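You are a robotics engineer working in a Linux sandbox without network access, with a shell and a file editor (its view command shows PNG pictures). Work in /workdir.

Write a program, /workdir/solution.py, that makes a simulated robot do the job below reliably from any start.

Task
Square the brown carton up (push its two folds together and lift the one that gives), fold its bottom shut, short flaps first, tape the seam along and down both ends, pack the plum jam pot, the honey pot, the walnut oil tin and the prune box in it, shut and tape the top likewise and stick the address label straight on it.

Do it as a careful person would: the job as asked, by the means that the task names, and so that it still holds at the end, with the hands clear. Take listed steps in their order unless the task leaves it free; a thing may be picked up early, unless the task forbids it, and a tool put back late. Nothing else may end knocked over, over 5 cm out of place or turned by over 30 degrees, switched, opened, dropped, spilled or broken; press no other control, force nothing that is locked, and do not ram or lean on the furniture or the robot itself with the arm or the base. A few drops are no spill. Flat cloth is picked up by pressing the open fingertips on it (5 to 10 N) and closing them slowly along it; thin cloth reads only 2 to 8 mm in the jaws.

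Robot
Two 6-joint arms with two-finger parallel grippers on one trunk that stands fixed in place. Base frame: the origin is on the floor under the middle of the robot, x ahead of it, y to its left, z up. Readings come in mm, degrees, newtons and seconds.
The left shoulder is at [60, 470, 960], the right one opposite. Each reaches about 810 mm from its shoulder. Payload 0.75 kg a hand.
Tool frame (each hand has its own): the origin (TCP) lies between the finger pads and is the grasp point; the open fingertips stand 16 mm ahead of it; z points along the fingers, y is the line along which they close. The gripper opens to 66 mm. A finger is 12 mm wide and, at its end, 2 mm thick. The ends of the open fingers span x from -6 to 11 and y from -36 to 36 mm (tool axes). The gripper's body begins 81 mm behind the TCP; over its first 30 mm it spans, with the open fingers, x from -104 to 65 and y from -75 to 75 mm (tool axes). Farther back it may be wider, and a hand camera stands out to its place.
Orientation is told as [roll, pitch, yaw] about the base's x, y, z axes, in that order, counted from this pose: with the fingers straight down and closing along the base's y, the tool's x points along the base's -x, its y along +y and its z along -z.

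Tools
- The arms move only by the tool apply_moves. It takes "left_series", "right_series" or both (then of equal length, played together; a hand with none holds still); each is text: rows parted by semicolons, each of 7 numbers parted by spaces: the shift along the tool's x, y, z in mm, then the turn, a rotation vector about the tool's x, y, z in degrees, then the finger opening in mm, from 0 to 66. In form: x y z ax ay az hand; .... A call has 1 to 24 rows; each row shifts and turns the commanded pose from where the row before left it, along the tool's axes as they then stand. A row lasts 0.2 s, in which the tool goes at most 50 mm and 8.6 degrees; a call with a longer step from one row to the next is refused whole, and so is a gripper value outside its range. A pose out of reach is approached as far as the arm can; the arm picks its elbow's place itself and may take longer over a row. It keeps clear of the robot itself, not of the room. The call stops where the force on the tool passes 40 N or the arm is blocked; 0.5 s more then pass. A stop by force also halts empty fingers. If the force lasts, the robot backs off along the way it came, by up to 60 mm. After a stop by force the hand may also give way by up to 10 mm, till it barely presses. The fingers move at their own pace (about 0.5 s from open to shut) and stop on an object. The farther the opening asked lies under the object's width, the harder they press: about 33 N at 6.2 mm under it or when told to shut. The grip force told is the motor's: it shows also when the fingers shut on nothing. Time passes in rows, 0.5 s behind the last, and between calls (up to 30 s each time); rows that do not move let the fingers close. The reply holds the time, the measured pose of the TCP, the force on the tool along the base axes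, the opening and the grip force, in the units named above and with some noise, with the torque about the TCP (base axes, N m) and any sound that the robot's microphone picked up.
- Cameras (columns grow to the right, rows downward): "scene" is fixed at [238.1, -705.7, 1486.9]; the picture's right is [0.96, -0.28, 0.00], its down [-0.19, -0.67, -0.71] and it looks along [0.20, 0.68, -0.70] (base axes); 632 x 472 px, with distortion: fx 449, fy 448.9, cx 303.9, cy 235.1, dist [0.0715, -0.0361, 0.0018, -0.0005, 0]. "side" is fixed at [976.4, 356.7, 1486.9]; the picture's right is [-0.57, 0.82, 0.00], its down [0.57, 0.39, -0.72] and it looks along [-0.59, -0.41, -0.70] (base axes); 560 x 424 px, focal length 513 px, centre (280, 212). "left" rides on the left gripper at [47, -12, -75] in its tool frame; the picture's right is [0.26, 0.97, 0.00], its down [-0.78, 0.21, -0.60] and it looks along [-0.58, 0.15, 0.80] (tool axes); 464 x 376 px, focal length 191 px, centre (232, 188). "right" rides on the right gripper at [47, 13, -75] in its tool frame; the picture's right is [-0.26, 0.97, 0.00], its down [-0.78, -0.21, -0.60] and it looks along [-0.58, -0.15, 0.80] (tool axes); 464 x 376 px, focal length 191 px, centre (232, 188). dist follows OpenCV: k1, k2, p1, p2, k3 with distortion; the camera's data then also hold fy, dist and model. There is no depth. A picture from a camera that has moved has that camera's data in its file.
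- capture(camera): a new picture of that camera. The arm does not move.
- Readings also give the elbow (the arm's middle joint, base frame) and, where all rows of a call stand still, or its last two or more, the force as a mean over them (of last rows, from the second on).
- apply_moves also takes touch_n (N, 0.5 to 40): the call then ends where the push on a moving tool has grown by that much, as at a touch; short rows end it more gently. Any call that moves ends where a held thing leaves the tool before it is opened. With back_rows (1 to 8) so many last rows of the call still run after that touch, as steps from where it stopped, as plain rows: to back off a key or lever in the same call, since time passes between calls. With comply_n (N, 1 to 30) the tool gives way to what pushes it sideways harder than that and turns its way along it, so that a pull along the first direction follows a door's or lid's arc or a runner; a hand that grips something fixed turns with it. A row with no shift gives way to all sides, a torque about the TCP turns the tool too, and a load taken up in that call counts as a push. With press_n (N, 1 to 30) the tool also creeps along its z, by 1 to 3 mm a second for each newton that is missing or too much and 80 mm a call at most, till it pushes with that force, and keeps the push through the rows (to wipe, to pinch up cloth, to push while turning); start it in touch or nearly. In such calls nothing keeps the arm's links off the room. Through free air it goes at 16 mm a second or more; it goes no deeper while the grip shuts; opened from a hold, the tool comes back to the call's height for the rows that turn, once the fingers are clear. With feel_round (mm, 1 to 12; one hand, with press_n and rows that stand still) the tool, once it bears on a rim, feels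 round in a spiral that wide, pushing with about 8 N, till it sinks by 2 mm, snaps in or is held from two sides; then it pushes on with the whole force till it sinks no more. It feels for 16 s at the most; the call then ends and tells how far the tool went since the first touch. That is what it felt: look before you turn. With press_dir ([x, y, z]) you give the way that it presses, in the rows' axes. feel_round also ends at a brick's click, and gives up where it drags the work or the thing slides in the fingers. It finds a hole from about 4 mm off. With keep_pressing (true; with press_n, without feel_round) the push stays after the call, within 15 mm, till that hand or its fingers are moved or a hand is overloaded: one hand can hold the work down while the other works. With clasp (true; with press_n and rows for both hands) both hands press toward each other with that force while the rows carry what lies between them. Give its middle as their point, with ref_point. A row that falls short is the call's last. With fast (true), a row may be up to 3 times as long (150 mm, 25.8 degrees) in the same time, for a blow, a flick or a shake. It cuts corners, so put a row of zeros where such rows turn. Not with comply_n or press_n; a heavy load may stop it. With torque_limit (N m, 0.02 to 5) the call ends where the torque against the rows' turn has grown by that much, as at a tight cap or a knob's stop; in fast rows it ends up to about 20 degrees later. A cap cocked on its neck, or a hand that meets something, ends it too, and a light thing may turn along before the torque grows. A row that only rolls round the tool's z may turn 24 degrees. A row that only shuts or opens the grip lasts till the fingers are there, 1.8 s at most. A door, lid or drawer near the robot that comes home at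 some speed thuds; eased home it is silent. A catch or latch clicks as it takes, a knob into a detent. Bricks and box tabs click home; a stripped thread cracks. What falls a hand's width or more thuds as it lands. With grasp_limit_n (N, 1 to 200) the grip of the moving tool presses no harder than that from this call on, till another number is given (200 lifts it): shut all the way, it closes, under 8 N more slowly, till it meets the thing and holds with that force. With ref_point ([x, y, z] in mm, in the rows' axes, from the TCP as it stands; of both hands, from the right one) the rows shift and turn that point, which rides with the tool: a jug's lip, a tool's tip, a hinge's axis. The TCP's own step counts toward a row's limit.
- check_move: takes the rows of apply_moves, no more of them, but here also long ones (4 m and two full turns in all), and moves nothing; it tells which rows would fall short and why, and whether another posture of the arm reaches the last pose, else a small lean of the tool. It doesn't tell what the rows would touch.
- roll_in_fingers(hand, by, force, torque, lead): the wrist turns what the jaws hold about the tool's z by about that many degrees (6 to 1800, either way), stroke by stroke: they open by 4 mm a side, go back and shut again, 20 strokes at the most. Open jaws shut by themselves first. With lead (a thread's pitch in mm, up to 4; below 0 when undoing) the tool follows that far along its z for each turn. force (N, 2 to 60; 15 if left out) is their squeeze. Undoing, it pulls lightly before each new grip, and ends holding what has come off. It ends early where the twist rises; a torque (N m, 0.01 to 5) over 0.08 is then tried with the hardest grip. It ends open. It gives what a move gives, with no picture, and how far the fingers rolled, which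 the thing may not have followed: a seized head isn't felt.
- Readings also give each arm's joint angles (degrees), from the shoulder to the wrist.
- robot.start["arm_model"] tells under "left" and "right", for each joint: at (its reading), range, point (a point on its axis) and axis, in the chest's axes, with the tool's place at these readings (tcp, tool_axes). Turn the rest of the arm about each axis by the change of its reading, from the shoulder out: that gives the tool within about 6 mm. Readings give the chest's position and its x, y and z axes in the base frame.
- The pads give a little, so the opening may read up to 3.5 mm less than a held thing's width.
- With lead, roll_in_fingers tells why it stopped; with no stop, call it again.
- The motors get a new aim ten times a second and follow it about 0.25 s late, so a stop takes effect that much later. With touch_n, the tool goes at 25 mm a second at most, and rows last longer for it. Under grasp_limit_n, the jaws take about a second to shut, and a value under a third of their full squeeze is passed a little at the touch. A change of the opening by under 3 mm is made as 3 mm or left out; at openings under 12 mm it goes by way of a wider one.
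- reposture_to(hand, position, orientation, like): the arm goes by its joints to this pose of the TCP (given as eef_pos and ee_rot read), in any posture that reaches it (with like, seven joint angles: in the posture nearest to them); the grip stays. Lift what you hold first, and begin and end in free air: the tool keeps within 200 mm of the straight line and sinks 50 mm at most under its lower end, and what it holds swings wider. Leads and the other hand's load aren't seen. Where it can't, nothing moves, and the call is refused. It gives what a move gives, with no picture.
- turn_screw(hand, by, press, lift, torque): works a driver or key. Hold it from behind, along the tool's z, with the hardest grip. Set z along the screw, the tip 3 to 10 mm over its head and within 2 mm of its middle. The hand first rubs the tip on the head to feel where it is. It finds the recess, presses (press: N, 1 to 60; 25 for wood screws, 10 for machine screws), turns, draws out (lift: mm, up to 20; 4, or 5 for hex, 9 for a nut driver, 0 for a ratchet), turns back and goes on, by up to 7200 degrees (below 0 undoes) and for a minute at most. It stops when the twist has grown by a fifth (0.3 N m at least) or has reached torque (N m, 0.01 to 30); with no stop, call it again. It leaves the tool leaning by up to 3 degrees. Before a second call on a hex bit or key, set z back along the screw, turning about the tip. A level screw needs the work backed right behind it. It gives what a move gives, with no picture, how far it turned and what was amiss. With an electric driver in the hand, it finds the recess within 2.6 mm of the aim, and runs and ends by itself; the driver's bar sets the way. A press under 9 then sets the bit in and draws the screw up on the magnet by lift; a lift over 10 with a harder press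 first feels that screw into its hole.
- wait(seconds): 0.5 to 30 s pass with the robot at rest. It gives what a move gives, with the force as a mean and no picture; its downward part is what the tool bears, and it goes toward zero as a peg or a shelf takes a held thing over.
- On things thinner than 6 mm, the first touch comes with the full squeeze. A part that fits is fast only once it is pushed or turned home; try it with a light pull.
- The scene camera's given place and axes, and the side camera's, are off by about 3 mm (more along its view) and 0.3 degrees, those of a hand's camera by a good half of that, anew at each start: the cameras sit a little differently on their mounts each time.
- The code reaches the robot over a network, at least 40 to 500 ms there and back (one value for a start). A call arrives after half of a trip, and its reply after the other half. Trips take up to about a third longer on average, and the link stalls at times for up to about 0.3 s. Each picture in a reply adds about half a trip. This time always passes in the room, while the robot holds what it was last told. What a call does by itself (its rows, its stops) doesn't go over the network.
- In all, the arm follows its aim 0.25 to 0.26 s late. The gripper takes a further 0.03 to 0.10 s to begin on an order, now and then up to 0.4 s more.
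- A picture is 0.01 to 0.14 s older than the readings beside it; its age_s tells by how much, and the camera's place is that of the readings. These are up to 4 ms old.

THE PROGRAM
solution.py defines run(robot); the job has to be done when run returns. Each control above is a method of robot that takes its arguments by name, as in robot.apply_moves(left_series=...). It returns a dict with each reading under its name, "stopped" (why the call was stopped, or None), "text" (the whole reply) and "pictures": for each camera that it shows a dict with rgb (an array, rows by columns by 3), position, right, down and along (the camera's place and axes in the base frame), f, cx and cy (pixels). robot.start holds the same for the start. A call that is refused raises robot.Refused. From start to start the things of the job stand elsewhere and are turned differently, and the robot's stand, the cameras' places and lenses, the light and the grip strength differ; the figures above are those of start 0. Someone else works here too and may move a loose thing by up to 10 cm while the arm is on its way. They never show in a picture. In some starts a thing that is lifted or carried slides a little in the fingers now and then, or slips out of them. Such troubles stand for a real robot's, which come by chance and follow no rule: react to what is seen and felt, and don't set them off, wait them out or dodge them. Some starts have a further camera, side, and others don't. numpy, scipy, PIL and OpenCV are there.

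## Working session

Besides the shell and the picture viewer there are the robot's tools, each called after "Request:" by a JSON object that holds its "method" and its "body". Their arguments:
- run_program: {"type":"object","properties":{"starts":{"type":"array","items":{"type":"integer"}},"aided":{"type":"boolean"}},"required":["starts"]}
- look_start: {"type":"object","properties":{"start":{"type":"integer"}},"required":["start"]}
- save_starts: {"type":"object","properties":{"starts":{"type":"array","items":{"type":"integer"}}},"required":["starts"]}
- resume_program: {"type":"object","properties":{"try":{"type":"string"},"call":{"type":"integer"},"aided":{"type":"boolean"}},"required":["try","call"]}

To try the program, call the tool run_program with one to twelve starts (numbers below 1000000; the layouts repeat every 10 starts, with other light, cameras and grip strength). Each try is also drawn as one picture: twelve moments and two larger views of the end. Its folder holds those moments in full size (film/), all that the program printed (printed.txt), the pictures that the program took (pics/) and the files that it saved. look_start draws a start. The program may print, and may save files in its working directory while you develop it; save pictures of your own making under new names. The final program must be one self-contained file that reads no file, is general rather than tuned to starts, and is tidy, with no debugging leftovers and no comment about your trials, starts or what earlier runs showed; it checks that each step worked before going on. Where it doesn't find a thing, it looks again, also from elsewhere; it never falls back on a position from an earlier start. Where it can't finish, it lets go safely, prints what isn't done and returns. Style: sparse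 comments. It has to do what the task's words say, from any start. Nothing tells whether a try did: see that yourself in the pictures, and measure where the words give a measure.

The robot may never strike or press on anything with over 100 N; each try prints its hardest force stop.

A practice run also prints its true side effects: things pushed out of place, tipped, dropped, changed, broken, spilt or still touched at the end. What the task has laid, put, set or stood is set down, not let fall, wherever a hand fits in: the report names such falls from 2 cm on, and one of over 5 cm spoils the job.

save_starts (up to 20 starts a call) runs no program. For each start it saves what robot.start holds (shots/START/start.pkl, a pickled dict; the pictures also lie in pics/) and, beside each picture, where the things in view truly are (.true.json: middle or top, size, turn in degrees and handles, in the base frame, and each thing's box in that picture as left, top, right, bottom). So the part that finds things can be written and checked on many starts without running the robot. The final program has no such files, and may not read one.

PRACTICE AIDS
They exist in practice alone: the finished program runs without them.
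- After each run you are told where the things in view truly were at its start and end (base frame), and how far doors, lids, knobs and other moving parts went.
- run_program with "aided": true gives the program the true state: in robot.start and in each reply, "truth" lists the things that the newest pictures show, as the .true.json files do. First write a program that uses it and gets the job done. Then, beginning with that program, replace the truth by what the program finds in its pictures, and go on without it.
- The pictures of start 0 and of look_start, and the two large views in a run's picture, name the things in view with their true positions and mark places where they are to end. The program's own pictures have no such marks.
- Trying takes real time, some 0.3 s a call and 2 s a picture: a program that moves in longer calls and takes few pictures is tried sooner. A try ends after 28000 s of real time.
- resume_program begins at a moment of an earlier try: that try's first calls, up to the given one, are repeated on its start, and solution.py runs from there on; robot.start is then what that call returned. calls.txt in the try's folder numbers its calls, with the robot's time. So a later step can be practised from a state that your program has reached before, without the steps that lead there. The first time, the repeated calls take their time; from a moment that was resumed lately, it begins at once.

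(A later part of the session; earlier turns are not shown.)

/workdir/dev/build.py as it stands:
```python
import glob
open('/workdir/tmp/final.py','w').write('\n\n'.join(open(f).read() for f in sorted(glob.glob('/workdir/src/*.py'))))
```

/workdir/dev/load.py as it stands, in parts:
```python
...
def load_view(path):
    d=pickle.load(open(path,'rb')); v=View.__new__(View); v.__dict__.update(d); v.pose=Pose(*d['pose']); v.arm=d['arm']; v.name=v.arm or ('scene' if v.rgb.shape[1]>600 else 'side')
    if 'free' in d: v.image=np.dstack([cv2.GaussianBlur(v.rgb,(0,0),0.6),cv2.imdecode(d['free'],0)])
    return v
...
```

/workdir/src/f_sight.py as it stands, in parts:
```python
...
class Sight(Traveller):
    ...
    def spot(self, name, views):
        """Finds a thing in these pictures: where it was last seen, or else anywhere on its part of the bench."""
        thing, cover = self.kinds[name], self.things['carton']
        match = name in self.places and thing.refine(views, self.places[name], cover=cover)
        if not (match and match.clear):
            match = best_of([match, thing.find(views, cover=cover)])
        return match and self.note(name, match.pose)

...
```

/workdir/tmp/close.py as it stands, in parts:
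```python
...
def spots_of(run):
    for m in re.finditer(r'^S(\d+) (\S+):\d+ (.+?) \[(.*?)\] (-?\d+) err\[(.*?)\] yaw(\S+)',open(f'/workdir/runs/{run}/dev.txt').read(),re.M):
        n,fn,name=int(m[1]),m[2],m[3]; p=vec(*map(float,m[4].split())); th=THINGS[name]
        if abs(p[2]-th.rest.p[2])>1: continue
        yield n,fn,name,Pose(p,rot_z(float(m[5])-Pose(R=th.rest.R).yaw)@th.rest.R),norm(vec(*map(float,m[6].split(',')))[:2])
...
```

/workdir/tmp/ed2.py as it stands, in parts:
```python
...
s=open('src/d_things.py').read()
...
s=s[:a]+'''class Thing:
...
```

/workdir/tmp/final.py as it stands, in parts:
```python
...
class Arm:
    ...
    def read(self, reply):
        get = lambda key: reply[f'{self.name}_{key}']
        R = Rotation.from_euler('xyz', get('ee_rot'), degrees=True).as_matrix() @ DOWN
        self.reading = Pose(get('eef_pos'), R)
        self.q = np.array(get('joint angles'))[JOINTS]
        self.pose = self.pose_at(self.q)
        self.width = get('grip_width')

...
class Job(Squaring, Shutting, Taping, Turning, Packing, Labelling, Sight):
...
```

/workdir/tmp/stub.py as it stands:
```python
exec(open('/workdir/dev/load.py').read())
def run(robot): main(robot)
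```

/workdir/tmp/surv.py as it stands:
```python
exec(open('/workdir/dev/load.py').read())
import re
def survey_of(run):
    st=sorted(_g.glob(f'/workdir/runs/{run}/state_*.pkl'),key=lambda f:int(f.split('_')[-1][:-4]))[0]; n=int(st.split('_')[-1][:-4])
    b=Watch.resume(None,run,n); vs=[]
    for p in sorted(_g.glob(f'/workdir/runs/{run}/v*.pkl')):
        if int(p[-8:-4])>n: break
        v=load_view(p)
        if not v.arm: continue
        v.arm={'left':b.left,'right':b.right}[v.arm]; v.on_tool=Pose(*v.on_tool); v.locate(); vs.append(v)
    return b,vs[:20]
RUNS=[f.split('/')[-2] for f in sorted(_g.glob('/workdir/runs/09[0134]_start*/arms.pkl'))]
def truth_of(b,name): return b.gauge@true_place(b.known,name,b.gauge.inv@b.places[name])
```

```bash
cd /workdir && g(){ grep -v "^      " runs/$1/dev.txt | grep -B$3 -A$4 "^$2 " | cut -c1-150; echo; }; g 093_start304 S538 1 6; g 094_start312 S802 1 3; g 090_start70 S597 3 1; g 090_start72 S675 3 1; python - <<'E'
exec(open('/workdir/tmp/close.py').read().split('def one')[0])
for run,n,name in (('093_start304',538,'plum jam pot'),('094_start312',802,'tape gun')):
    b,_=survey_of(run); b.things['carton']=[]; P=[s[3] for s in spots_of(run) if s[0]==n][0]; b.places[name]=P
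    v=load_view(f'/workdir/runs/{run}/v{n:04d}.pkl'); p=Job.spot(b,name,[v]); print(run,'old',P.p,'new',p and (p.p,round(p.yaw)))
E
```

```text
   MOVED 538 plum jam pot [413.0, 262.0, 771.0] [370.0, 310.0, 771.0] 0
S538 close_in:145 plum jam pot [584.9 336.2 740. ] 0 err[206.2, 26.0, 0.0] yaw0.0
S542 close_in:145 plum jam pot [621.5 345.6 740. ] 0 err[242.7, 35.4, 0.0] yaw0.0
S545 close_in:145 plum jam pot UNSEEN
FOUND563 plum jam pot lie0 [378.6 309.7 740. ] 0 (array([378.7, 310.2, 771. ]), 140.0, 0)
S567 close_in:145 plum jam pot [378.2 310.5 740. ] 0 err[-0.5, 0.3, 0.0] yaw0.0
   lift567 plum jam pot room18 at[378.2 310.5 796. ] yaw-103
   grip573 lift:68 l w50.9

MARK - take_gun 798
S802 find:131 tape gun [640.2  58.1 769. ] 97 err[-38.4, 2.3, 0.0] yaw-11.0
S807 close_in:145 tape gun [681.3  54.8 769. ] 109 err[2.7, -1.0, 0.0] yaw0.6
S811 close_in:145 tape gun [682.2  55.  769. ] 109 err[3.6, -0.8, 0.0] yaw0.5
   grip817 take_gun:72 l w22.1

FOUND592 walnut oil tin lie1 [436.8 279.  740. ] 87 (array([436.8, 279.9, 760. ]), -98.0, 90)
FALSE592 pack ['walnut oil tin']
MARK - pack 593
S597 close_in:144 walnut oil tin [436.7 280.  740. ] 88 err[-0.1, 0.1, 10.0] yaw-84.2
   lift597 walnut oil tin room12 at[436.7 280.  774. ] yaw90

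   MOVED 667 walnut oil tin [445.0, 82.0, 947.0] [444.0, 84.0, 777.0] 0
L670 stow:96 q0.61 n185 err[-0.3, -1.0, 0.1] yaw0.0 tilt0 sh0.6  worst5 
MARK - pack 671
S675 close_in:144 prune box [557.  369.2 740. ] 134 err[-1.0, -0.3, 0.0] yaw-0.5
   lift675 prune box room13 at[557.  369.2 774. ] yaw134

093_start304 old [584.9 336.2 740. ] new (array([378.9, 310.4, 740. ]), 0)
094_start312 old [640.2  58.1 769. ] new (array([683.,  56., 769.]), 109)
```

```bash
cd /workdir && cp tmp/stub.py solution.py && for n in 2 6; do python dev/dry.py $n 2>&1 | tail -1; done; python dev/build.py && cp tmp/final.py solution.py && python -c "import ast;ast.parse(open('solution.py').read());import solution;print('imports ok')" && grep -nE "#|\"\"\"" solution.py | grep -iE "start [0-9]|trial|run [0-9]|earlier|debug|TODO"; grep -n "print(" solution.py; awk 'length>150' solution.py | wc -l
```

```text
dry ok 568 calls
dry ok 572 calls
imports ok
2253:            print(f'Stopped because {failure}. Not done:', '; '.join(name for name, _ in steps[number:]))
2256:    print('The carton is packed, taped and labelled.')
0
```

```bash
cd /workdir && mkdir -p old/src_095 && cp src/*.py old/src_095/ && cp solution.py old/solution_095.py
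```

```text
(no output)
```

Request:
{"method": "run_program", "body": {"starts": [400,401,402,403,404,405,406,407,408,409,412,418]}}

```text
start 400: the program ran to its end; ended at 689 s after 559 calls; force stops 0; side effects: none; picture: runs/095_start400/film.png
truly, at the start (base frame, mm): plum jam pot middle [469.0, 216.0, 771.0], turned -115.0 degrees; brown carton inside top [424.0, 26.0, 818.0], turned -91.0 degrees; honey pot middle [355.0, 342.0, 771.0], turned 12.0 degrees; walnut oil tin middle [372.0, 255.0, 770.0], turned -86.0 degrees; prune box middle [448.0, 350.0, 760.0], turned 174.0 degrees; address label middle [397.0, -390.0, 815.0], turned -80.0 degrees; brown carton back bottom flap middle [378.0, -123.0, 751.0], turned to 0.0 degrees (shut 90.0, open 0.0); brown carton front bottom flap middle [380.0, 27.0, 742.0], turned to 0.0 degrees (shut 90.0, open 0.0); brown carton left bottom flap middle [384.0, 62.0, 748.0], turned to 0.0 degrees (shut 90.0, open 0.0); brown carton back wall middle [467.0, -124.0, 751.0], turned to 178.0 degrees (shut 90.0, open 0.0); brown carton left wall middle [469.0, 61.0, 748.0], turned to 2.0 degrees (shut 90.0, open 0.0); brown carton back top flap middle [556.0, -125.0, 751.0], turned to 0.0 degrees (shut 90.0, open 0.0); brown carton front top flap middle [558.0, 25.0, 742.0], turned to 0.0 degrees (shut 90.0, open 0.0); brown carton left top flap middle [554.0, 60.0, 748.0], turned to 0.0 degrees (shut 90.0, open 0.0); label feeder middle [422.0, -386.0, 777.0], turned -80.0 degrees; leaflet middle [747.0, -174.0, 873.0], turned -92.0 degrees
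truly, at the end (base frame, mm): brown carton middle [453.0, -8.0, 792.0], turned -127.0 degrees; plum jam pot middle [468.0, 216.0, 771.0], turned -117.0 degrees; brown carton inside top [392.0, 39.0, 748.0], turned -127.0 degrees; honey pot middle [355.0, 342.0, 771.0], turned 12.0 degrees; walnut oil tin middle [372.0, 255.0, 770.0], turned -86.0 degrees; prune box middle [448.0, 350.0, 760.0], turned 174.0 degrees; address label middle [397.0, -390.0, 815.0], turned -80.0 degrees; brown carton front top flap middle [473.0, -22.0, 872.0], turned to -39.9 degrees (shut 90.0, open 0.0); brown carton back top flap middle [309.0, 95.0, 873.0], turned to -38.0 degrees (shut 90.0, open 0.0); brown carton right top flap middle [310.0, -71.0, 870.0], turned to -36.9 degrees (shut 90.0, open 0.0); brown carton left top flap middle [472.0, 145.0, 870.0], turned to -37.4 degrees (shut 90.0, open 0.0); brown carton back wall middle [328.0, 81.0, 792.0], turned to 92.5 degrees (shut 90.0, open 0.0); brown carton right wall middle [322.0, -52.0, 792.0], turned to 87.5 degrees (shut 90.0, open 0.0); brown carton left wall middle [458.0, 126.0, 792.0], turned to 87.5 degrees (shut 90.0, open 0.0); brown carton front bottom flap middle [423.0, 16.0, 742.0], turned to 90.0 degrees (shut 90.0, open 0.0); brown carton back bottom flap middle [358.0, 57.0, 742.0], turned to 90.0 degrees (shut 90.0, open 0.0)
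truly, parts that move: brown carton back bottom flap turns from 90 (shut) to 0 (open) degrees: 0 at the start, -93.3 to 90.3 on the way, 90 at the end; brown carton front bottom flap turns from 90 (shut) to 0 (open) degrees: 0 at the start, -70.7 to 90.3 on the way, 90 at the end; brown carton left bottom flap turns from 90 (shut) to 0 (open) degrees: 0 at the start, 0 to 109.8 on the way, 89.7 at the end; brown carton back wall turns from 90 (shut) to 0 (open) degrees: 178 at the start, 45 to 178 on the way, 92.5 at the end; brown carton left wall turns from 90 (shut) to 0 (open) degrees: 2 at the start, 2 to 135 on the way, 87.5 at the end; brown carton back top flap turns from 90 (shut) to 0 (open) degrees: 0 at the start, -77.1 to 3.1 on the way, -38 at the end; brown carton front top flap turns from 90 (shut) to 0 (open) degrees: 0 at the start, -79.6 to 3.5 on the way, -39.9 at the end; brown carton left top flap turns from 90 (shut) to 0 (open) degrees: 0 at the start, -77.6 to 0 on the way, -37.4 at the end
Stopped because the long flaps do not stay open. Not done: pack the goods; shut the top; tape the top; stick the label on

start 401: the program ran to its end; ended at 1385 s after 881 calls; force stops 0; side effects: none; picture: runs/095_start401/film.png
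truly, at the start (base frame, mm): brown carton middle [473.0, 35.0, 742.0], turned -90.0 degrees; plum jam pot middle [363.0, 393.0, 771.0], turned -31.0 degrees; brown carton inside top [428.0, 35.0, 818.0], turned -90.0 degrees; honey pot middle [386.0, 303.0, 771.0], turned -84.0 degrees; walnut oil tin middle [534.0, 261.0, 770.0], turned -46.0 degrees; prune box middle [548.0, 369.0, 760.0], turned -64.0 degrees; address label middle [410.0, -340.0, 815.0], turned -90.0 degrees; brown carton back bottom flap middle [384.0, -115.0, 751.0], turned to 0.0 degrees (shut 90.0, open 0.0); brown carton left bottom flap middle [388.0, 70.0, 748.0], turned to 0.0 degrees (shut 90.0, open 0.0); brown carton right bottom flap middle [388.0, -150.0, 744.0], turned to -0.0 degrees (shut 90.0, open 0.0); brown carton front bottom flap middle [384.0, 35.0, 742.0], turned to 0.0 degrees (shut 90.0, open 0.0); brown carton left wall middle [473.0, 70.0, 748.0], turned to 2.0 degrees (shut 90.0, open 0.0); brown carton back wall middle [473.0, -115.0, 751.0], turned to 178.0 degrees (shut 90.0, open 0.0); brown carton right wall middle [473.0, -150.0, 744.0], turned to 2.0 degrees (shut 90.0, open 0.0); brown carton left top flap middle [558.0, 70.0, 748.0], turned to 0.0 degrees (shut 90.0, open 0.0); brown carton front top flap middle [562.0, 35.0, 742.0], turned to 0.0 degrees (shut 90.0, open 0.0)
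truly, at the end (base frame, mm): brown carton middle [451.0, -14.0, 792.0], turned -130.0 degrees; address label middle [414.0, 12.0, 845.0], turned -38.0 degrees; brown carton right top flap middle [341.0, -23.0, 839.0], turned to 90.0 degrees (shut 90.0, open 0.0); brown carton right wall middle [318.0, -54.0, 792.0], turned to 87.4 degrees (shut 90.0, open 0.0); brown carton back top flap middle [358.0, 55.0, 843.0], turned to 90.0 degrees (shut 90.0, open 0.0); brown carton front top flap middle [421.0, 10.0, 843.0], turned to 90.3 degrees (shut 90.0, open 0.0); brown carton left top flap middle [438.0, 88.0, 839.0], turned to 90.0 degrees (shut 90.0, open 0.0); brown carton back wall middle [329.0, 79.0, 792.0], turned to 92.6 degrees (shut 90.0, open 0.0); brown carton left wall middle [461.0, 118.0, 792.0], turned to 87.4 degrees (shut 90.0, open 0.0); label feeder middle [436.0, -340.0, 777.0], turned -90.0 degrees; red tape gun middle [660.0, 215.0, 769.0], turned -88.0 degrees
truly, parts that move: brown carton back bottom flap turns from 90 (shut) to 0 (open) degrees: 0 at the start, -94.2 to 90.3 on the way, 90 at the end; brown carton left bottom flap turns from 90 (shut) to 0 (open) degrees: 0 at the start, 0 to 112.6 on the way, 89.7 at the end; brown carton right bottom flap turns from 90 (shut) to 0 (open) degrees: -0 at the start, -20.8 to 112.5 on the way, 89.7 at the end; brown carton front bottom flap turns from 90 (shut) to 0 (open) degrees: 0 at the start, -72.1 to 90.3 on the way, 90 at the end; brown carton left wall turns from 90 (shut) to 0 (open) degrees: 2 at the start, 2 to 135 on the way, 87.4 at the end; brown carton back wall turns from 90 (shut) to 0 (open) degrees: 178 at the start, 45 to 178 on the way, 92.6 at the end; brown carton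 right wall turns from 90 (shut) to 0 (open) degrees: 2 at the start, 2 to 135 on the way, 87.4 at the end; brown carton left top flap turns from 90 (shut) to 0 (open) degrees: 0 at the start, -75.9 to 113.8 on the way, 90 at the end
The carton is packed, taped and labelled.

start 402: the program ran to its end; ended at 1133 s after 890 calls; force stops 0; side effects: none; picture: runs/095_start402/film.png
truly, at the start (base frame, mm): brown carton middle [473.0, 35.0, 742.0], turned -90.0 degrees; plum jam pot middle [564.0, 254.0, 771.0], turned 180.0 degrees; brown carton inside top [428.0, 35.0, 818.0], turned -90.0 degrees; honey pot middle [377.0, 349.0, 771.0], turned -55.0 degrees; walnut oil tin middle [460.0, 241.0, 770.0], turned -15.0 degrees; prune box middle [555.0, 368.0, 760.0], turned 44.0 degrees; address label middle [410.0, -340.0, 815.0], turned -90.0 degrees; brown carton front bottom flap middle [384.0, 35.0, 742.0], turned to 0.0 degrees (shut 90.0, open 0.0); brown carton back bottom flap middle [384.0, -115.0, 751.0], turned to 0.0 degrees (shut 90.0, open 0.0); brown carton left bottom flap middle [388.0, 70.0, 748.0], turned to 0.0 degrees (shut 90.0, open 0.0); brown carton right bottom flap middle [388.0, -150.0, 744.0], turned to -0.0 degrees (shut 90.0, open 0.0); brown carton back wall middle [473.0, -115.0, 751.0], turned to 178.0 degrees (shut 90.0, open 0.0); brown carton left wall middle [473.0, 70.0, 748.0], turned to 2.0 degrees (shut 90.0, open 0.0); brown carton right wall middle [473.0, -150.0, 744.0], turned to 2.0 degrees (shut 90.0, open 0.0); brown carton front top flap middle [562.0, 35.0, 742.0], turned to 0.0 degrees (shut 90.0, open 0.0); brown carton left top flap middle [558.0, 70.0, 748.0], turned to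 0.0 degrees (shut 90.0, open 0.0)
truly, at the end (base frame, mm): brown carton middle [454.0, -19.0, 792.0], turned -129.0 degrees; address label middle [416.0, 5.0, 845.0], turned -39.0 degrees; brown carton right top flap middle [345.0, -30.0, 839.0], turned to 90.0 degrees (shut 90.0, open 0.0); brown carton right wall middle [322.0, -61.0, 792.0], turned to 87.4 degrees (shut 90.0, open 0.0); brown carton back top flap middle [361.0, 48.0, 843.0], turned to 90.0 degrees (shut 90.0, open 0.0); brown carton front top flap middle [425.0, 4.0, 843.0], turned to 90.3 degrees (shut 90.0, open 0.0); brown carton left top flap middle [440.0, 83.0, 839.0], turned to 90.0 degrees (shut 90.0, open 0.0); brown carton back wall middle [331.0, 72.0, 792.0], turned to 92.6 degrees (shut 90.0, open 0.0); brown carton left wall middle [463.0, 113.0, 792.0], turned to 87.4 degrees (shut 90.0, open 0.0); label feeder middle [436.0, -340.0, 777.0], turned -90.0 degrees; red tape gun middle [661.0, 213.0, 769.0], turned -89.0 degrees
truly, parts that move: brown carton front bottom flap turns from 90 (shut) to 0 (open) degrees: 0 at the start, -71.6 to 90.3 on the way, 90 at the end; brown carton back bottom flap turns from 90 (shut) to 0 (open) degrees: 0 at the start, -94 to 90.3 on the way, 90 at the end; brown carton left bottom flap turns from 90 (shut) to 0 (open) degrees: 0 at the start, 0 to 110.8 on the way, 89.7 at the end; brown carton right bottom flap turns from 90 (shut) to 0 (open) degrees: -0 at the start, -20.6 to 113.5 on the way, 89.7 at the end; brown carton back wall turns from 90 (shut) to 0 (open) degrees: 178 at the start, 45 to 178 on the way, 92.6 at the end; brown carton left wall turns from 90 (shut) to 0 (open) degrees: 2 at the start, 2 to 135 on the way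, 87.4 at the end; brown carton right wall turns from 90 (shut) to 0 (open) degrees: 2 at the start, 2 to 135 on the way, 87.4 at the end; brown carton front top flap turns from 90 (shut) to 0 (open) degrees: 0 at the start, -78.4 to 90.3 on the way, 90.3 at the end
The carton is packed, taped and labelled.

start 403: the program ran to its end; ended at 1558 s after 897 calls; force stops 0; side effects: none; picture: runs/095_start403/film.png
truly, at the start (base frame, mm): brown carton middle [473.0, 35.0, 742.0], turned -90.0 degrees; plum jam pot middle [407.0, 255.0, 771.0], turned -152.0 degrees; brown carton inside top [428.0, 35.0, 818.0], turned -90.0 degrees; honey pot middle [384.0, 364.0, 771.0], turned 133.0 degrees; walnut oil tin middle [505.0, 248.0, 770.0], turned 145.0 degrees; prune box middle [498.0, 345.0, 760.0], turned 54.0 degrees; address label middle [410.0, -340.0, 815.0], turned -90.0 degrees; brown carton back bottom flap middle [384.0, -115.0, 751.0], turned to 0.0 degrees (shut 90.0, open 0.0); brown carton front bottom flap middle [384.0, 35.0, 742.0], turned to 0.0 degrees (shut 90.0, open 0.0); brown carton back wall middle [473.0, -115.0, 751.0], turned to 178.0 degrees (shut 90.0, open 0.0); brown carton left bottom flap middle [388.0, 70.0, 748.0], turned to 0.0 degrees (shut 90.0, open 0.0); brown carton left wall middle [473.0, 70.0, 748.0], turned to 2.0 degrees (shut 90.0, open 0.0); brown carton back top flap middle [562.0, -115.0, 751.0], turned to 0.0 degrees (shut 90.0, open 0.0); brown carton front top flap middle [562.0, 35.0, 742.0], turned to 0.0 degrees (shut 90.0, open 0.0); brown carton left top flap middle [558.0, 70.0, 748.0], turned to 0.0 degrees (shut 90.0, open 0.0); label feeder middle [436.0, -340.0,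 777.0], turned -90.0 degrees
truly, at the end (base frame, mm): brown carton middle [453.0, -7.0, 792.0], turned -128.0 degrees; address label middle [416.0, 14.0, 845.0], turned -39.0 degrees; brown carton right top flap middle [344.0, -18.0, 839.0], turned to 90.0 degrees (shut 90.0, open 0.0); brown carton right wall middle [321.0, -49.0, 792.0], turned to 87.9 degrees (shut 90.0, open 0.0); brown carton back top flap middle [359.0, 61.0, 843.0], turned to 90.0 degrees (shut 90.0, open 0.0); brown carton front top flap middle [423.0, 17.0, 843.0], turned to 90.3 degrees (shut 90.0, open 0.0); brown carton left top flap middle [437.0, 96.0, 839.0], turned to 90.0 degrees (shut 90.0, open 0.0); brown carton back wall middle [329.0, 85.0, 792.0], turned to 92.1 degrees (shut 90.0, open 0.0); brown carton left wall middle [460.0, 127.0, 792.0], turned to 87.9 degrees (shut 90.0, open 0.0); label feeder middle [436.0, -340.0, 777.0], turned -90.0 degrees
truly, parts that move: brown carton back bottom flap turns from 90 (shut) to 0 (open) degrees: 0 at the start, -93.6 to 90.3 on the way, 90 at the end; brown carton front bottom flap turns from 90 (shut) to 0 (open) degrees: 0 at the start, -72.4 to 90.3 on the way, 90 at the end; brown carton back wall turns from 90 (shut) to 0 (open) degrees: 178 at the start, 45 to 178 on the way, 92.1 at the end; brown carton left bottom flap turns from 90 (shut) to 0 (open) degrees: 0 at the start, -0.1 to 111.7 on the way, 89.7 at the end; brown carton left wall turns from 90 (shut) to 0 (open) degrees: 2 at the start, 2 to 135 on the way, 87.9 at the end; brown carton back top flap turns from 90 (shut) to 0 (open) degrees: 0 at the start, -74.5 to 90.3 on the way, 90 at the end; brown carton front top flap turns from 90 (shut) to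 0 (open) degrees: 0 at the start, -78.7 to 90.3 on the way, 90.3 at the end; brown carton left top flap turns from 90 (shut) to 0 (open) degrees: 0 at the start, -74.8 to 113.2 on the way, 90 at the end
The carton is packed, taped and labelled.

start 404: the program ran to its end; ended at 1122 s after 901 calls; force stops 0; side effects: none; picture: runs/095_start404/film.png
truly, at the start (base frame, mm): brown carton middle [473.0, 35.0, 742.0], turned -90.0 degrees; plum jam pot middle [413.0, 262.0, 771.0], turned 138.0 degrees; brown carton inside top [428.0, 35.0, 818.0], turned -90.0 degrees; honey pot middle [371.0, 371.0, 771.0], turned 111.0 degrees; walnut oil tin middle [539.0, 235.0, 770.0], turned -114.0 degrees; prune box middle [555.0, 368.0, 760.0], turned -115.0 degrees; address label middle [410.0, -340.0, 815.0], turned -90.0 degrees; brown carton back bottom flap middle [384.0, -115.0, 751.0], turned to 0.0 degrees (shut 90.0, open 0.0); brown carton back wall middle [473.0, -115.0, 751.0], turned to 178.0 degrees (shut 90.0, open 0.0); brown carton front bottom flap middle [384.0, 35.0, 742.0], turned to 0.0 degrees (shut 90.0, open 0.0); brown carton left bottom flap middle [388.0, 70.0, 748.0], turned to 0.0 degrees (shut 90.0, open 0.0); brown carton left wall middle [473.0, 70.0, 748.0], turned to 2.0 degrees (shut 90.0, open 0.0); brown carton back top flap middle [562.0, -115.0, 751.0], turned to 0.0 degrees (shut 90.0, open 0.0); label feeder middle [436.0, -340.0, 777.0], turned -90.0 degrees; brown carton front top flap middle [562.0, 35.0, 742.0], turned to 0.0 degrees (shut 90.0, open 0.0); brown carton left top flap middle [558.0, 70.0, 748.0], turned to 0.0 degrees (shut 90.0, open 0.0)
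truly, at the end (base frame, mm): brown carton middle [438.0, -13.0, 792.0], turned -132.0 degrees; address label middle [400.0, 16.0, 845.0], turned -42.0 degrees; brown carton right top flap middle [328.0, -19.0, 839.0], turned to 90.0 degrees (shut 90.0, open 0.0); brown carton right wall middle [304.0, -48.0, 792.0], turned to 87.4 degrees (shut 90.0, open 0.0); brown carton back top flap middle [347.0, 59.0, 843.0], turned to 90.0 degrees (shut 90.0, open 0.0); brown carton front top flap middle [409.0, 13.0, 843.0], turned to 90.3 degrees (shut 90.0, open 0.0); brown carton left top flap middle [428.0, 90.0, 839.0], turned to 90.0 degrees (shut 90.0, open 0.0); brown carton back wall middle [319.0, 84.0, 792.0], turned to 92.6 degrees (shut 90.0, open 0.0); brown carton left wall middle [452.0, 120.0, 792.0], turned to 87.4 degrees (shut 90.0, open 0.0); brown carton back bottom flap middle [347.0, 59.0, 742.0], turned to 90.0 degrees (shut 90.0, open 0.0); label feeder middle [436.0, -340.0, 777.0], turned -90.0 degrees
truly, parts that move: brown carton back bottom flap turns from 90 (shut) to 0 (open) degrees: 0 at the start, -93.9 to 90.3 on the way, 90 at the end; brown carton back wall turns from 90 (shut) to 0 (open) degrees: 178 at the start, 45 to 178 on the way, 92.6 at the end; brown carton front bottom flap turns from 90 (shut) to 0 (open) degrees: 0 at the start, -72.8 to 90.3 on the way, 90 at the end; brown carton left bottom flap turns from 90 (shut) to 0 (open) degrees: 0 at the start, 0 to 111.7 on the way, 89.7 at the end; brown carton left wall turns from 90 (shut) to 0 (open) degrees: 2 at the start, 2 to 135 on the way, 87.4 at the end; brown carton back top flap turns from 90 (shut) to 0 (open) degrees: 0 at the start, -75.2 to 90.3 on the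 way, 90 at the end; brown carton front top flap turns from 90 (shut) to 0 (open) degrees: 0 at the start, -81.5 to 90.3 on the way, 90.3 at the end; brown carton left top flap turns from 90 (shut) to 0 (open) degrees: 0 at the start, -76.2 to 112.2 on the way, 90 at the end
The carton is packed, taped and labelled.

start 405: the program ran to its end; ended at 1180 s after 896 calls; force stops 0; side effects: none; picture: runs/095_start405/film.png
truly, at the start (base frame, mm): brown carton middle [432.0, 32.0, 742.0], turned -95.0 degrees; plum jam pot middle [418.0, 238.0, 771.0], turned 26.0 degrees; brown carton inside top [387.0, 36.0, 818.0], turned -95.0 degrees; honey pot middle [361.0, 328.0, 771.0], turned -90.0 degrees; walnut oil tin middle [554.0, 285.0, 770.0], turned -103.0 degrees; prune box middle [463.0, 385.0, 760.0], turned 128.0 degrees; address label middle [432.0, -349.0, 815.0], turned -84.0 degrees; brown carton back bottom flap middle [330.0, -109.0, 751.0], turned to 0.0 degrees (shut 90.0, open 0.0); brown carton back wall middle [418.0, -117.0, 751.0], turned to 178.0 degrees (shut 90.0, open 0.0); brown carton right bottom flap middle [330.0, -145.0, 744.0], turned to -0.0 degrees (shut 90.0, open 0.0); brown carton right wall middle [415.0, -152.0, 744.0], turned to 2.0 degrees (shut 90.0, open 0.0); brown carton front bottom flap middle [343.0, 40.0, 742.0], turned to 0.0 degrees (shut 90.0, open 0.0); brown carton left bottom flap middle [350.0, 75.0, 748.0], turned to 0.0 degrees (shut 90.0, open 0.0); brown carton back top flap middle [507.0, -125.0, 751.0], turned to 0.0 degrees (shut 90.0, open 0.0); brown carton left wall middle [435.0, 67.0, 748.0], turned to 2.0 degrees (shut 90.0, open 0.0); brown carton right top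 flap middle [500.0, -160.0, 744.0], turned to -0.0 degrees (shut 90.0, open 0.0)
truly, at the end (base frame, mm): brown carton middle [460.0, -14.0, 792.0], turned -128.0 degrees; address label middle [422.0, 10.0, 846.0], turned -38.0 degrees; brown carton right top flap middle [351.0, -27.0, 839.0], turned to 90.0 degrees (shut 90.0, open 0.0); brown carton right wall middle [329.0, -58.0, 792.0], turned to 87.4 degrees (shut 90.0, open 0.0); brown carton back top flap middle [365.0, 52.0, 843.0], turned to 90.0 degrees (shut 90.0, open 0.0); brown carton front top flap middle [430.0, 9.0, 843.0], turned to 90.3 degrees (shut 90.0, open 0.0); brown carton left top flap middle [444.0, 88.0, 839.0], turned to 90.0 degrees (shut 90.0, open 0.0); brown carton back wall middle [335.0, 75.0, 792.0], turned to 92.6 degrees (shut 90.0, open 0.0); brown carton left wall middle [466.0, 119.0, 792.0], turned to 87.4 degrees (shut 90.0, open 0.0); label feeder middle [458.0, -346.0, 777.0], turned -84.0 degrees
truly, parts that move: brown carton back bottom flap turns from 90 (shut) to 0 (open) degrees: 0 at the start, -93.7 to 90.3 on the way, 90 at the end; brown carton back wall turns from 90 (shut) to 0 (open) degrees: 178 at the start, 45 to 178 on the way, 92.6 at the end; brown carton right bottom flap turns from 90 (shut) to 0 (open) degrees: -0 at the start, -19.5 to 114.3 on the way, 89.7 at the end; brown carton right wall turns from 90 (shut) to 0 (open) degrees: 2 at the start, 2 to 135 on the way, 87.4 at the end; brown carton front bottom flap turns from 90 (shut) to 0 (open) degrees: 0 at the start, -72.1 to 90.3 on the way, 90 at the end; brown carton left bottom flap turns from 90 (shut) to 0 (open) degrees: 0 at the start, 0 to 112.7 on the way, 89.7 at the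 end; brown carton back top flap turns from 90 (shut) to 0 (open) degrees: 0 at the start, -77.7 to 90.3 on the way, 90 at the end; brown carton left wall turns from 90 (shut) to 0 (open) degrees: 2 at the start, 2 to 135 on the way, 87.4 at the end
The carton is packed, taped and labelled.

start 406: the program ran to its end; ended at 1135 s after 897 calls; force stops 0; side effects: none; picture: runs/095_start406/film.png
truly, at the start (base frame, mm): brown carton middle [437.0, 58.0, 742.0], turned -84.0 degrees; plum jam pot middle [438.0, 317.0, 771.0], turned -175.0 degrees; brown carton inside top [392.0, 54.0, 818.0], turned -84.0 degrees; honey pot middle [326.0, 291.0, 771.0], turned -158.0 degrees; walnut oil tin middle [502.0, 234.0, 770.0], turned -131.0 degrees; prune box middle [528.0, 382.0, 760.0], turned 49.0 degrees; address label middle [413.0, -366.0, 815.0], turned -73.0 degrees; brown carton back bottom flap middle [364.0, -100.0, 751.0], turned to 0.0 degrees (shut 90.0, open 0.0); brown carton right bottom flap middle [372.0, -135.0, 744.0], turned to -0.0 degrees (shut 90.0, open 0.0); brown carton front bottom flap middle [348.0, 49.0, 742.0], turned to 0.0 degrees (shut 90.0, open 0.0); brown carton left bottom flap middle [348.0, 84.0, 748.0], turned to 0.0 degrees (shut 90.0, open 0.0); brown carton back wall middle [453.0, -91.0, 751.0], turned to 178.0 degrees (shut 90.0, open 0.0); brown carton right wall middle [457.0, -126.0, 744.0], turned to 2.0 degrees (shut 90.0, open 0.0); brown carton left wall middle [433.0, 93.0, 748.0], turned to 2.0 degrees (shut 90.0, open 0.0); brown carton left top flap middle [517.0, 102.0, 748.0], turned to 0.0 degrees (shut 90.0, open 0.0); brown carton back top flap middle [541.0, -81.0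, 751.0], turned to 0.0 degrees (shut 90.0, open 0.0)
truly, at the end (base frame, mm): brown carton middle [462.0, -21.0, 792.0], turned -130.0 degrees; address label middle [423.0, 2.0, 846.0], turned -40.0 degrees; brown carton right top flap middle [352.0, -30.0, 839.0], turned to 90.0 degrees (shut 90.0, open 0.0); brown carton back top flap middle [369.0, 48.0, 843.0], turned to 90.0 degrees (shut 90.0, open 0.0); brown carton left top flap middle [449.0, 81.0, 839.0], turned to 90.0 degrees (shut 90.0, open 0.0); brown carton right wall middle [329.0, -60.0, 792.0], turned to 87.4 degrees (shut 90.0, open 0.0); brown carton front top flap middle [433.0, 4.0, 843.0], turned to 90.3 degrees (shut 90.0, open 0.0); brown carton back wall middle [340.0, 72.0, 792.0], turned to 92.6 degrees (shut 90.0, open 0.0); brown carton left wall middle [472.0, 112.0, 792.0], turned to 87.4 degrees (shut 90.0, open 0.0); label feeder middle [438.0, -358.0, 777.0], turned -73.0 degrees; red tape gun middle [676.0, 229.0, 769.0], turned -87.0 degrees
truly, parts that move: brown carton back bottom flap turns from 90 (shut) to 0 (open) degrees: 0 at the start, -94.2 to 90.3 on the way, 90 at the end; brown carton right bottom flap turns from 90 (shut) to 0 (open) degrees: -0 at the start, -21.2 to 117.3 on the way, 89.7 at the end; brown carton front bottom flap turns from 90 (shut) to 0 (open) degrees: 0 at the start, -72.2 to 90.3 on the way, 90 at the end; brown carton left bottom flap turns from 90 (shut) to 0 (open) degrees: 0 at the start, 0 to 111.5 on the way, 89.7 at the end; brown carton back wall turns from 90 (shut) to 0 (open) degrees: 178 at the start, 45 to 178 on the way, 92.6 at the end; brown carton right wall turns from 90 (shut) to 0 (open) degrees: 2 at the start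, 2 to 135 on the way, 87.4 at the end; brown carton left wall turns from 90 (shut) to 0 (open) degrees: 2 at the start, 2 to 135 on the way, 87.4 at the end; brown carton left top flap turns from 90 (shut) to 0 (open) degrees: 0 at the start, -77.8 to 112.2 on the way, 90 at the end
The carton is packed, taped and labelled.

start 407: the program ran to its end; ended at 1144 s after 905 calls; force stops 0; side effects: none; picture: runs/095_start407/film.png
truly, at the start (base frame, mm): brown carton middle [475.0, -4.0, 742.0], turned -83.0 degrees; plum jam pot middle [358.0, 233.0, 771.0], turned -127.0 degrees; brown carton inside top [431.0, -9.0, 818.0], turned -83.0 degrees; honey pot middle [412.0, 340.0, 771.0], turned 138.0 degrees; walnut oil tin middle [478.0, 235.0, 770.0], turned -14.0 degrees; prune box middle [559.0, 338.0, 760.0], turned -125.0 degrees; address label middle [496.0, -357.0, 815.0], turned -87.0 degrees; brown carton front bottom flap middle [387.0, -15.0, 742.0], turned to 0.0 degrees (shut 90.0, open 0.0); brown carton back bottom flap middle [404.0, -163.0, 751.0], turned to 0.0 degrees (shut 90.0, open 0.0); brown carton left bottom flap middle [386.0, 21.0, 748.0], turned to 0.0 degrees (shut 90.0, open 0.0); brown carton right bottom flap middle [413.0, -198.0, 744.0], turned to -0.0 degrees (shut 90.0, open 0.0); brown carton back wall middle [493.0, -153.0, 751.0], turned to 178.0 degrees (shut 90.0, open 0.0); brown carton left wall middle [471.0, 31.0, 748.0], turned to 2.0 degrees (shut 90.0, open 0.0); brown carton right wall middle [497.0, -188.0, 744.0], turned to 2.0 degrees (shut 90.0, open 0.0); brown carton front top flap middle [563.0, 7.0, 742.0], turned to 0.0 degrees (shut 90.0, open 0.0); brown carton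 back top flap middle [581.0, -142.0, 751.0], turned to 0.0 degrees (shut 90.0, open 0.0)
truly, at the end (base frame, mm): brown carton middle [455.0, -21.0, 792.0], turned -130.0 degrees; address label middle [418.0, 3.0, 845.0], turned -40.0 degrees; brown carton right top flap middle [346.0, -29.0, 839.0], turned to 90.0 degrees (shut 90.0, open 0.0); brown carton back top flap middle [363.0, 49.0, 843.0], turned to 90.0 degrees (shut 90.0, open 0.0); brown carton right wall middle [323.0, -59.0, 792.0], turned to 87.4 degrees (shut 90.0, open 0.0); brown carton front top flap middle [426.0, 4.0, 843.0], turned to 90.3 degrees (shut 90.0, open 0.0); brown carton left top flap middle [443.0, 82.0, 839.0], turned to 90.0 degrees (shut 90.0, open 0.0); brown carton back wall middle [334.0, 73.0, 792.0], turned to 92.6 degrees (shut 90.0, open 0.0); brown carton left wall middle [466.0, 112.0, 792.0], turned to 87.4 degrees (shut 90.0, open 0.0); label feeder middle [522.0, -356.0, 777.0], turned -87.0 degrees
truly, parts that move: brown carton front bottom flap turns from 90 (shut) to 0 (open) degrees: 0 at the start, -72 to 90.3 on the way, 90 at the end; brown carton back bottom flap turns from 90 (shut) to 0 (open) degrees: 0 at the start, -94.1 to 90.3 on the way, 90 at the end; brown carton left bottom flap turns from 90 (shut) to 0 (open) degrees: 0 at the start, 0 to 110 on the way, 89.7 at the end; brown carton right bottom flap turns from 90 (shut) to 0 (open) degrees: -0 at the start, -20.7 to 113.4 on the way, 89.7 at the end; brown carton back wall turns from 90 (shut) to 0 (open) degrees: 178 at the start, 45 to 178 on the way, 92.6 at the end; brown carton left wall turns from 90 (shut) to 0 (open) degrees: 2 at the start, 2 to 135 on the way, 87.4 at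 the end; brown carton right wall turns from 90 (shut) to 0 (open) degrees: 2 at the start, 2 to 135 on the way, 87.4 at the end; brown carton front top flap turns from 90 (shut) to 0 (open) degrees: 0 at the start, -79.6 to 90.3 on the way, 90.3 at the end
The carton is packed, taped and labelled.

start 408: the program ran to its end; ended at 1472 s after 1134 calls; force stops 2, the hardest at 40 N; side effects: none; picture: runs/095_start408/film.png
truly, at the start (base frame, mm): brown carton middle [411.0, 33.0, 742.0], turned -90.0 degrees; plum jam pot middle [374.0, 249.0, 771.0], turned 139.0 degrees; brown carton inside top [367.0, 33.0, 818.0], turned -90.0 degrees; honey pot middle [379.0, 347.0, 771.0], turned -51.0 degrees; walnut oil tin middle [469.0, 249.0, 770.0], turned 35.0 degrees; prune box middle [576.0, 292.0, 760.0], turned 17.0 degrees; address label middle [518.0, -339.0, 815.0], turned -107.0 degrees; brown carton back bottom flap middle [323.0, -117.0, 751.0], turned to 0.0 degrees (shut 90.0, open 0.0); brown carton back wall middle [412.0, -116.0, 751.0], turned to 178.0 degrees (shut 90.0, open 0.0); brown carton front bottom flap middle [323.0, 33.0, 742.0], turned to 0.0 degrees (shut 90.0, open 0.0); brown carton left bottom flap middle [326.0, 68.0, 748.0], turned to 0.0 degrees (shut 90.0, open 0.0); brown carton left wall middle [411.0, 69.0, 748.0], turned to 2.0 degrees (shut 90.0, open 0.0); brown carton back top flap middle [501.0, -116.0, 751.0], turned to 0.0 degrees (shut 90.0, open 0.0); brown carton front top flap middle [500.0, 34.0, 742.0], turned to 0.0 degrees (shut 90.0, open 0.0); brown carton left top flap middle [496.0, 69.0, 748.0], turned to 0.0 degrees (shut 90.0, open 0.0); red tape gun middle [703.0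, 218.0, 769.0], turned -93.0 degrees
truly, at the end (base frame, mm): brown carton middle [454.0, -18.0, 792.0], turned -129.0 degrees; address label middle [518.0, -339.0, 815.0], turned -107.0 degrees; brown carton right top flap middle [345.0, -30.0, 839.0], turned to 90.0 degrees (shut 90.0, open 0.0); brown carton right wall middle [322.0, -60.0, 792.0], turned to 87.5 degrees (shut 90.0, open 0.0); brown carton back top flap middle [360.0, 49.0, 843.0], turned to 90.1 degrees (shut 90.0, open 0.0); brown carton front top flap middle [424.0, 5.0, 843.0], turned to 90.3 degrees (shut 90.0, open 0.0); brown carton left top flap middle [439.0, 84.0, 839.0], turned to 90.0 degrees (shut 90.0, open 0.0); brown carton back wall middle [330.0, 73.0, 792.0], turned to 92.5 degrees (shut 90.0, open 0.0); brown carton left wall middle [461.0, 115.0, 792.0], turned to 87.5 degrees (shut 90.0, open 0.0); label feeder middle [543.0, -347.0, 777.0], turned -107.0 degrees
truly, parts that move: brown carton back bottom flap turns from 90 (shut) to 0 (open) degrees: 0 at the start, -90.8 to 90.3 on the way, 90 at the end; brown carton back wall turns from 90 (shut) to 0 (open) degrees: 178 at the start, 45 to 178 on the way, 92.5 at the end; brown carton front bottom flap turns from 90 (shut) to 0 (open) degrees: 0 at the start, -72.3 to 90.3 on the way, 90 at the end; brown carton left bottom flap turns from 90 (shut) to 0 (open) degrees: 0 at the start, 0 to 110.8 on the way, 89.7 at the end; brown carton left wall turns from 90 (shut) to 0 (open) degrees: 2 at the start, 2 to 135 on the way, 87.5 at the end; brown carton back top flap turns from 90 (shut) to 0 (open) degrees: 0 at the start, -75.9 to 90.3 on the way, 90.1 at the end; brown carton front top flap turns from 90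 (shut) to 0 (open) degrees: 0 at the start, -83.2 to 90.3 on the way, 90.3 at the end; brown carton left top flap turns from 90 (shut) to 0 (open) degrees: 0 at the start, -75.7 to 113 on the way, 90 at the end
Stopped because the tape does not show along the seam and down both ends. Not done: tape the top; stick the label on

start 409: the program ran to its end; ended at 1396 s after 893 calls; force stops 0; side effects: none; picture: runs/095_start409/film.png
truly, at the start (base frame, mm): brown carton middle [444.0, 6.0, 742.0], turned -82.0 degrees; plum jam pot middle [325.0, 234.0, 771.0], turned 32.0 degrees; brown carton inside top [400.0, 0.0, 818.0], turned -82.0 degrees; honey pot middle [423.0, 269.0, 771.0], turned -94.0 degrees; walnut oil tin middle [532.0, 248.0, 770.0], turned 94.0 degrees; prune box middle [423.0, 367.0, 760.0], turned -140.0 degrees; address label middle [530.0, -350.0, 815.0], turned -100.0 degrees; brown carton back bottom flap middle [378.0, -155.0, 751.0], turned to 0.0 degrees (shut 90.0, open 0.0); brown carton front bottom flap middle [356.0, -7.0, 742.0], turned to 0.0 degrees (shut 90.0, open 0.0); brown carton back wall middle [466.0, -142.0, 751.0], turned to 178.0 degrees (shut 90.0, open 0.0); brown carton left bottom flap middle [355.0, 29.0, 748.0], turned to 0.0 degrees (shut 90.0, open 0.0); brown carton left wall middle [439.0, 41.0, 748.0], turned to 2.0 degrees (shut 90.0, open 0.0); brown carton back top flap middle [554.0, -129.0, 751.0], turned to 0.0 degrees (shut 90.0, open 0.0); brown carton front top flap middle [532.0, 19.0, 742.0], turned to 0.0 degrees (shut 90.0, open 0.0); brown carton left top flap middle [523.0, 53.0, 748.0], turned to 0.0 degrees (shut 90.0, open 0.0); label feeder middle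 [556.0, -354.0, 777.0], turned -100.0 degrees
truly, at the end (base frame, mm): brown carton middle [462.0, -15.0, 792.0], turned -129.0 degrees; address label middle [425.0, 10.0, 845.0], turned -40.0 degrees; brown carton right top flap middle [353.0, -25.0, 839.0], turned to 90.0 degrees (shut 90.0, open 0.0); brown carton right wall middle [330.0, -55.0, 792.0], turned to 87.9 degrees (shut 90.0, open 0.0); brown carton back top flap middle [369.0, 54.0, 843.0], turned to 90.0 degrees (shut 90.0, open 0.0); brown carton front top flap middle [433.0, 9.0, 843.0], turned to 90.3 degrees (shut 90.0, open 0.0); brown carton left top flap middle [448.0, 88.0, 839.0], turned to 90.0 degrees (shut 90.0, open 0.0); brown carton back wall middle [340.0, 78.0, 792.0], turned to 92.2 degrees (shut 90.0, open 0.0); brown carton left wall middle [471.0, 118.0, 792.0], turned to 87.9 degrees (shut 90.0, open 0.0); label feeder middle [556.0, -354.0, 777.0], turned -100.0 degrees; red tape gun middle [669.0, 217.0, 769.0], turned -82.0 degrees
truly, parts that move: brown carton back bottom flap turns from 90 (shut) to 0 (open) degrees: 0 at the start, -93.8 to 90.3 on the way, 90 at the end; brown carton front bottom flap turns from 90 (shut) to 0 (open) degrees: 0 at the start, -72.4 to 90.3 on the way, 90 at the end; brown carton back wall turns from 90 (shut) to 0 (open) degrees: 178 at the start, 45 to 178 on the way, 92.2 at the end; brown carton left bottom flap turns from 90 (shut) to 0 (open) degrees: 0 at the start, 0 to 113.3 on the way, 89.7 at the end; brown carton left wall turns from 90 (shut) to 0 (open) degrees: 2 at the start, 2 to 135 on the way, 87.9 at the end; brown carton back top flap turns from 90 (shut) to 0 (open) degrees: 0 at the start, -76.2 to 90.3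 on the way, 90 at the end; brown carton front top flap turns from 90 (shut) to 0 (open) degrees: 0 at the start, -77.5 to 90.3 on the way, 90.3 at the end; brown carton left top flap turns from 90 (shut) to 0 (open) degrees: 0 at the start, -77.1 to 112.9 on the way, 90 at the end
The carton is packed, taped and labelled.

start 412: the program ran to its end; ended at 1243 s after 916 calls; force stops 0; side effects: none; picture: runs/095_start412/film.png
truly, at the start (base frame, mm): brown carton middle [473.0, 35.0, 742.0], turned -90.0 degrees; plum jam pot middle [564.0, 254.0, 771.0], turned 180.0 degrees; brown carton inside top [428.0, 35.0, 818.0], turned -90.0 degrees; honey pot middle [377.0, 349.0, 771.0], turned -55.0 degrees; walnut oil tin middle [460.0, 241.0, 770.0], turned -15.0 degrees; prune box middle [555.0, 368.0, 760.0], turned 44.0 degrees; address label middle [410.0, -340.0, 815.0], turned -90.0 degrees; brown carton back bottom flap middle [384.0, -115.0, 751.0], turned to 0.0 degrees (shut 90.0, open 0.0); brown carton front bottom flap middle [384.0, 35.0, 742.0], turned to 0.0 degrees (shut 90.0, open 0.0); brown carton back wall middle [473.0, -115.0, 751.0], turned to 178.0 degrees (shut 90.0, open 0.0); brown carton left bottom flap middle [388.0, 70.0, 748.0], turned to 0.0 degrees (shut 90.0, open 0.0); brown carton left wall middle [473.0, 70.0, 748.0], turned to 2.0 degrees (shut 90.0, open 0.0); brown carton back top flap middle [562.0, -115.0, 751.0], turned to 0.0 degrees (shut 90.0, open 0.0); brown carton front top flap middle [562.0, 35.0, 742.0], turned to 0.0 degrees (shut 90.0, open 0.0); brown carton left top flap middle [558.0, 70.0, 748.0], turned to 0.0 degrees (shut 90.0, open 0.0); label feeder middle [436.0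, -340.0, 777.0], turned -90.0 degrees
truly, at the end (base frame, mm): brown carton middle [450.0, -9.0, 792.0], turned -128.0 degrees; address label middle [411.0, 15.0, 845.0], turned -38.0 degrees; brown carton right top flap middle [341.0, -20.0, 839.0], turned to 90.0 degrees (shut 90.0, open 0.0); brown carton right wall middle [318.0, -51.0, 792.0], turned to 87.4 degrees (shut 90.0, open 0.0); brown carton back top flap middle [355.0, 58.0, 843.0], turned to 90.0 degrees (shut 90.0, open 0.0); brown carton front top flap middle [420.0, 15.0, 843.0], turned to 90.3 degrees (shut 90.0, open 0.0); brown carton left top flap middle [435.0, 93.0, 839.0], turned to 90.0 degrees (shut 90.0, open 0.0); brown carton back wall middle [325.0, 81.0, 792.0], turned to 92.6 degrees (shut 90.0, open 0.0); brown carton left wall middle [457.0, 124.0, 792.0], turned to 87.4 degrees (shut 90.0, open 0.0); label feeder middle [436.0, -340.0, 777.0], turned -90.0 degrees; red tape gun middle [661.0, 210.0, 769.0], turned -89.0 degrees
truly, parts that move: brown carton back bottom flap turns from 90 (shut) to 0 (open) degrees: 0 at the start, -90.6 to 90.3 on the way, 90 at the end; brown carton front bottom flap turns from 90 (shut) to 0 (open) degrees: 0 at the start, -73.4 to 90.3 on the way, 90 at the end; brown carton back wall turns from 90 (shut) to 0 (open) degrees: 178 at the start, 45 to 178 on the way, 92.6 at the end; brown carton left bottom flap turns from 90 (shut) to 0 (open) degrees: 0 at the start, 0 to 112.2 on the way, 89.7 at the end; brown carton left wall turns from 90 (shut) to 0 (open) degrees: 2 at the start, 2 to 135 on the way, 87.4 at the end; brown carton back top flap turns from 90 (shut) to 0 (open) degrees: 0 at the start, -76.6 to 90.3 on the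 way, 90 at the end; brown carton front top flap turns from 90 (shut) to 0 (open) degrees: 0 at the start, -79.5 to 90.3 on the way, 90.3 at the end; brown carton left top flap turns from 90 (shut) to 0 (open) degrees: 0 at the start, -75.2 to 113.8 on the way, 90 at the end
The carton is packed, taped and labelled.

start 418: the program ran to its end; ended at 1448 s after 901 calls; force stops 0; side effects: none; picture: runs/095_start418/film.png
truly, at the start (base frame, mm): brown carton middle [411.0, 33.0, 742.0], turned -90.0 degrees; plum jam pot middle [374.0, 249.0, 771.0], turned 139.0 degrees; brown carton inside top [367.0, 33.0, 818.0], turned -90.0 degrees; honey pot middle [379.0, 347.0, 771.0], turned -51.0 degrees; walnut oil tin middle [469.0, 249.0, 770.0], turned 35.0 degrees; prune box middle [576.0, 292.0, 760.0], turned 17.0 degrees; address label middle [518.0, -339.0, 815.0], turned -107.0 degrees; brown carton back bottom flap middle [323.0, -117.0, 751.0], turned to 0.0 degrees (shut 90.0, open 0.0); brown carton back wall middle [412.0, -116.0, 751.0], turned to 178.0 degrees (shut 90.0, open 0.0); brown carton front bottom flap middle [323.0, 33.0, 742.0], turned to 0.0 degrees (shut 90.0, open 0.0); brown carton left bottom flap middle [326.0, 68.0, 748.0], turned to 0.0 degrees (shut 90.0, open 0.0); brown carton left wall middle [411.0, 69.0, 748.0], turned to 2.0 degrees (shut 90.0, open 0.0); brown carton back top flap middle [501.0, -116.0, 751.0], turned to 0.0 degrees (shut 90.0, open 0.0); brown carton front top flap middle [500.0, 34.0, 742.0], turned to 0.0 degrees (shut 90.0, open 0.0); brown carton left top flap middle [496.0, 69.0, 748.0], turned to 0.0 degrees (shut 90.0, open 0.0); label feeder middle [543.0,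 -347.0, 777.0], turned -107.0 degrees
truly, at the end (base frame, mm): brown carton middle [446.0, -17.0, 792.0], turned -130.0 degrees; address label middle [409.0, 8.0, 845.0], turned -40.0 degrees; brown carton right top flap middle [337.0, -24.0, 839.0], turned to 90.0 degrees (shut 90.0, open 0.0); brown carton right wall middle [313.0, -54.0, 792.0], turned to 87.8 degrees (shut 90.0, open 0.0); brown carton back top flap middle [355.0, 54.0, 843.0], turned to 90.0 degrees (shut 90.0, open 0.0); brown carton front top flap middle [417.0, 8.0, 843.0], turned to 90.3 degrees (shut 90.0, open 0.0); brown carton left top flap middle [435.0, 86.0, 839.0], turned to 90.0 degrees (shut 90.0, open 0.0); brown carton back wall middle [326.0, 79.0, 792.0], turned to 92.2 degrees (shut 90.0, open 0.0); brown carton left wall middle [458.0, 116.0, 792.0], turned to 87.8 degrees (shut 90.0, open 0.0); label feeder middle [543.0, -347.0, 777.0], turned -107.0 degrees
truly, parts that move: brown carton back bottom flap turns from 90 (shut) to 0 (open) degrees: 0 at the start, -93.3 to 90.3 on the way, 90 at the end; brown carton back wall turns from 90 (shut) to 0 (open) degrees: 178 at the start, 45 to 178 on the way, 92.2 at the end; brown carton front bottom flap turns from 90 (shut) to 0 (open) degrees: 0 at the start, -72 to 90.3 on the way, 90 at the end; brown carton left bottom flap turns from 90 (shut) to 0 (open) degrees: 0 at the start, 0 to 109.8 on the way, 89.7 at the end; brown carton left wall turns from 90 (shut) to 0 (open) degrees: 2 at the start, 2 to 135 on the way, 87.8 at the end; brown carton back top flap turns from 90 (shut) to 0 (open) degrees: 0 at the start, -76 to 90.3 on the way, 90 at the end; brown carton front top flap turns from 90 (shut)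 to 0 (open) degrees: 0 at the start, -77.2 to 90.3 on the way, 90.3 at the end; brown carton left top flap turns from 90 (shut) to 0 (open) degrees: 0 at the start, -76.4 to 112 on the way, 90 at the end
The carton is packed, taped and labelled.
```

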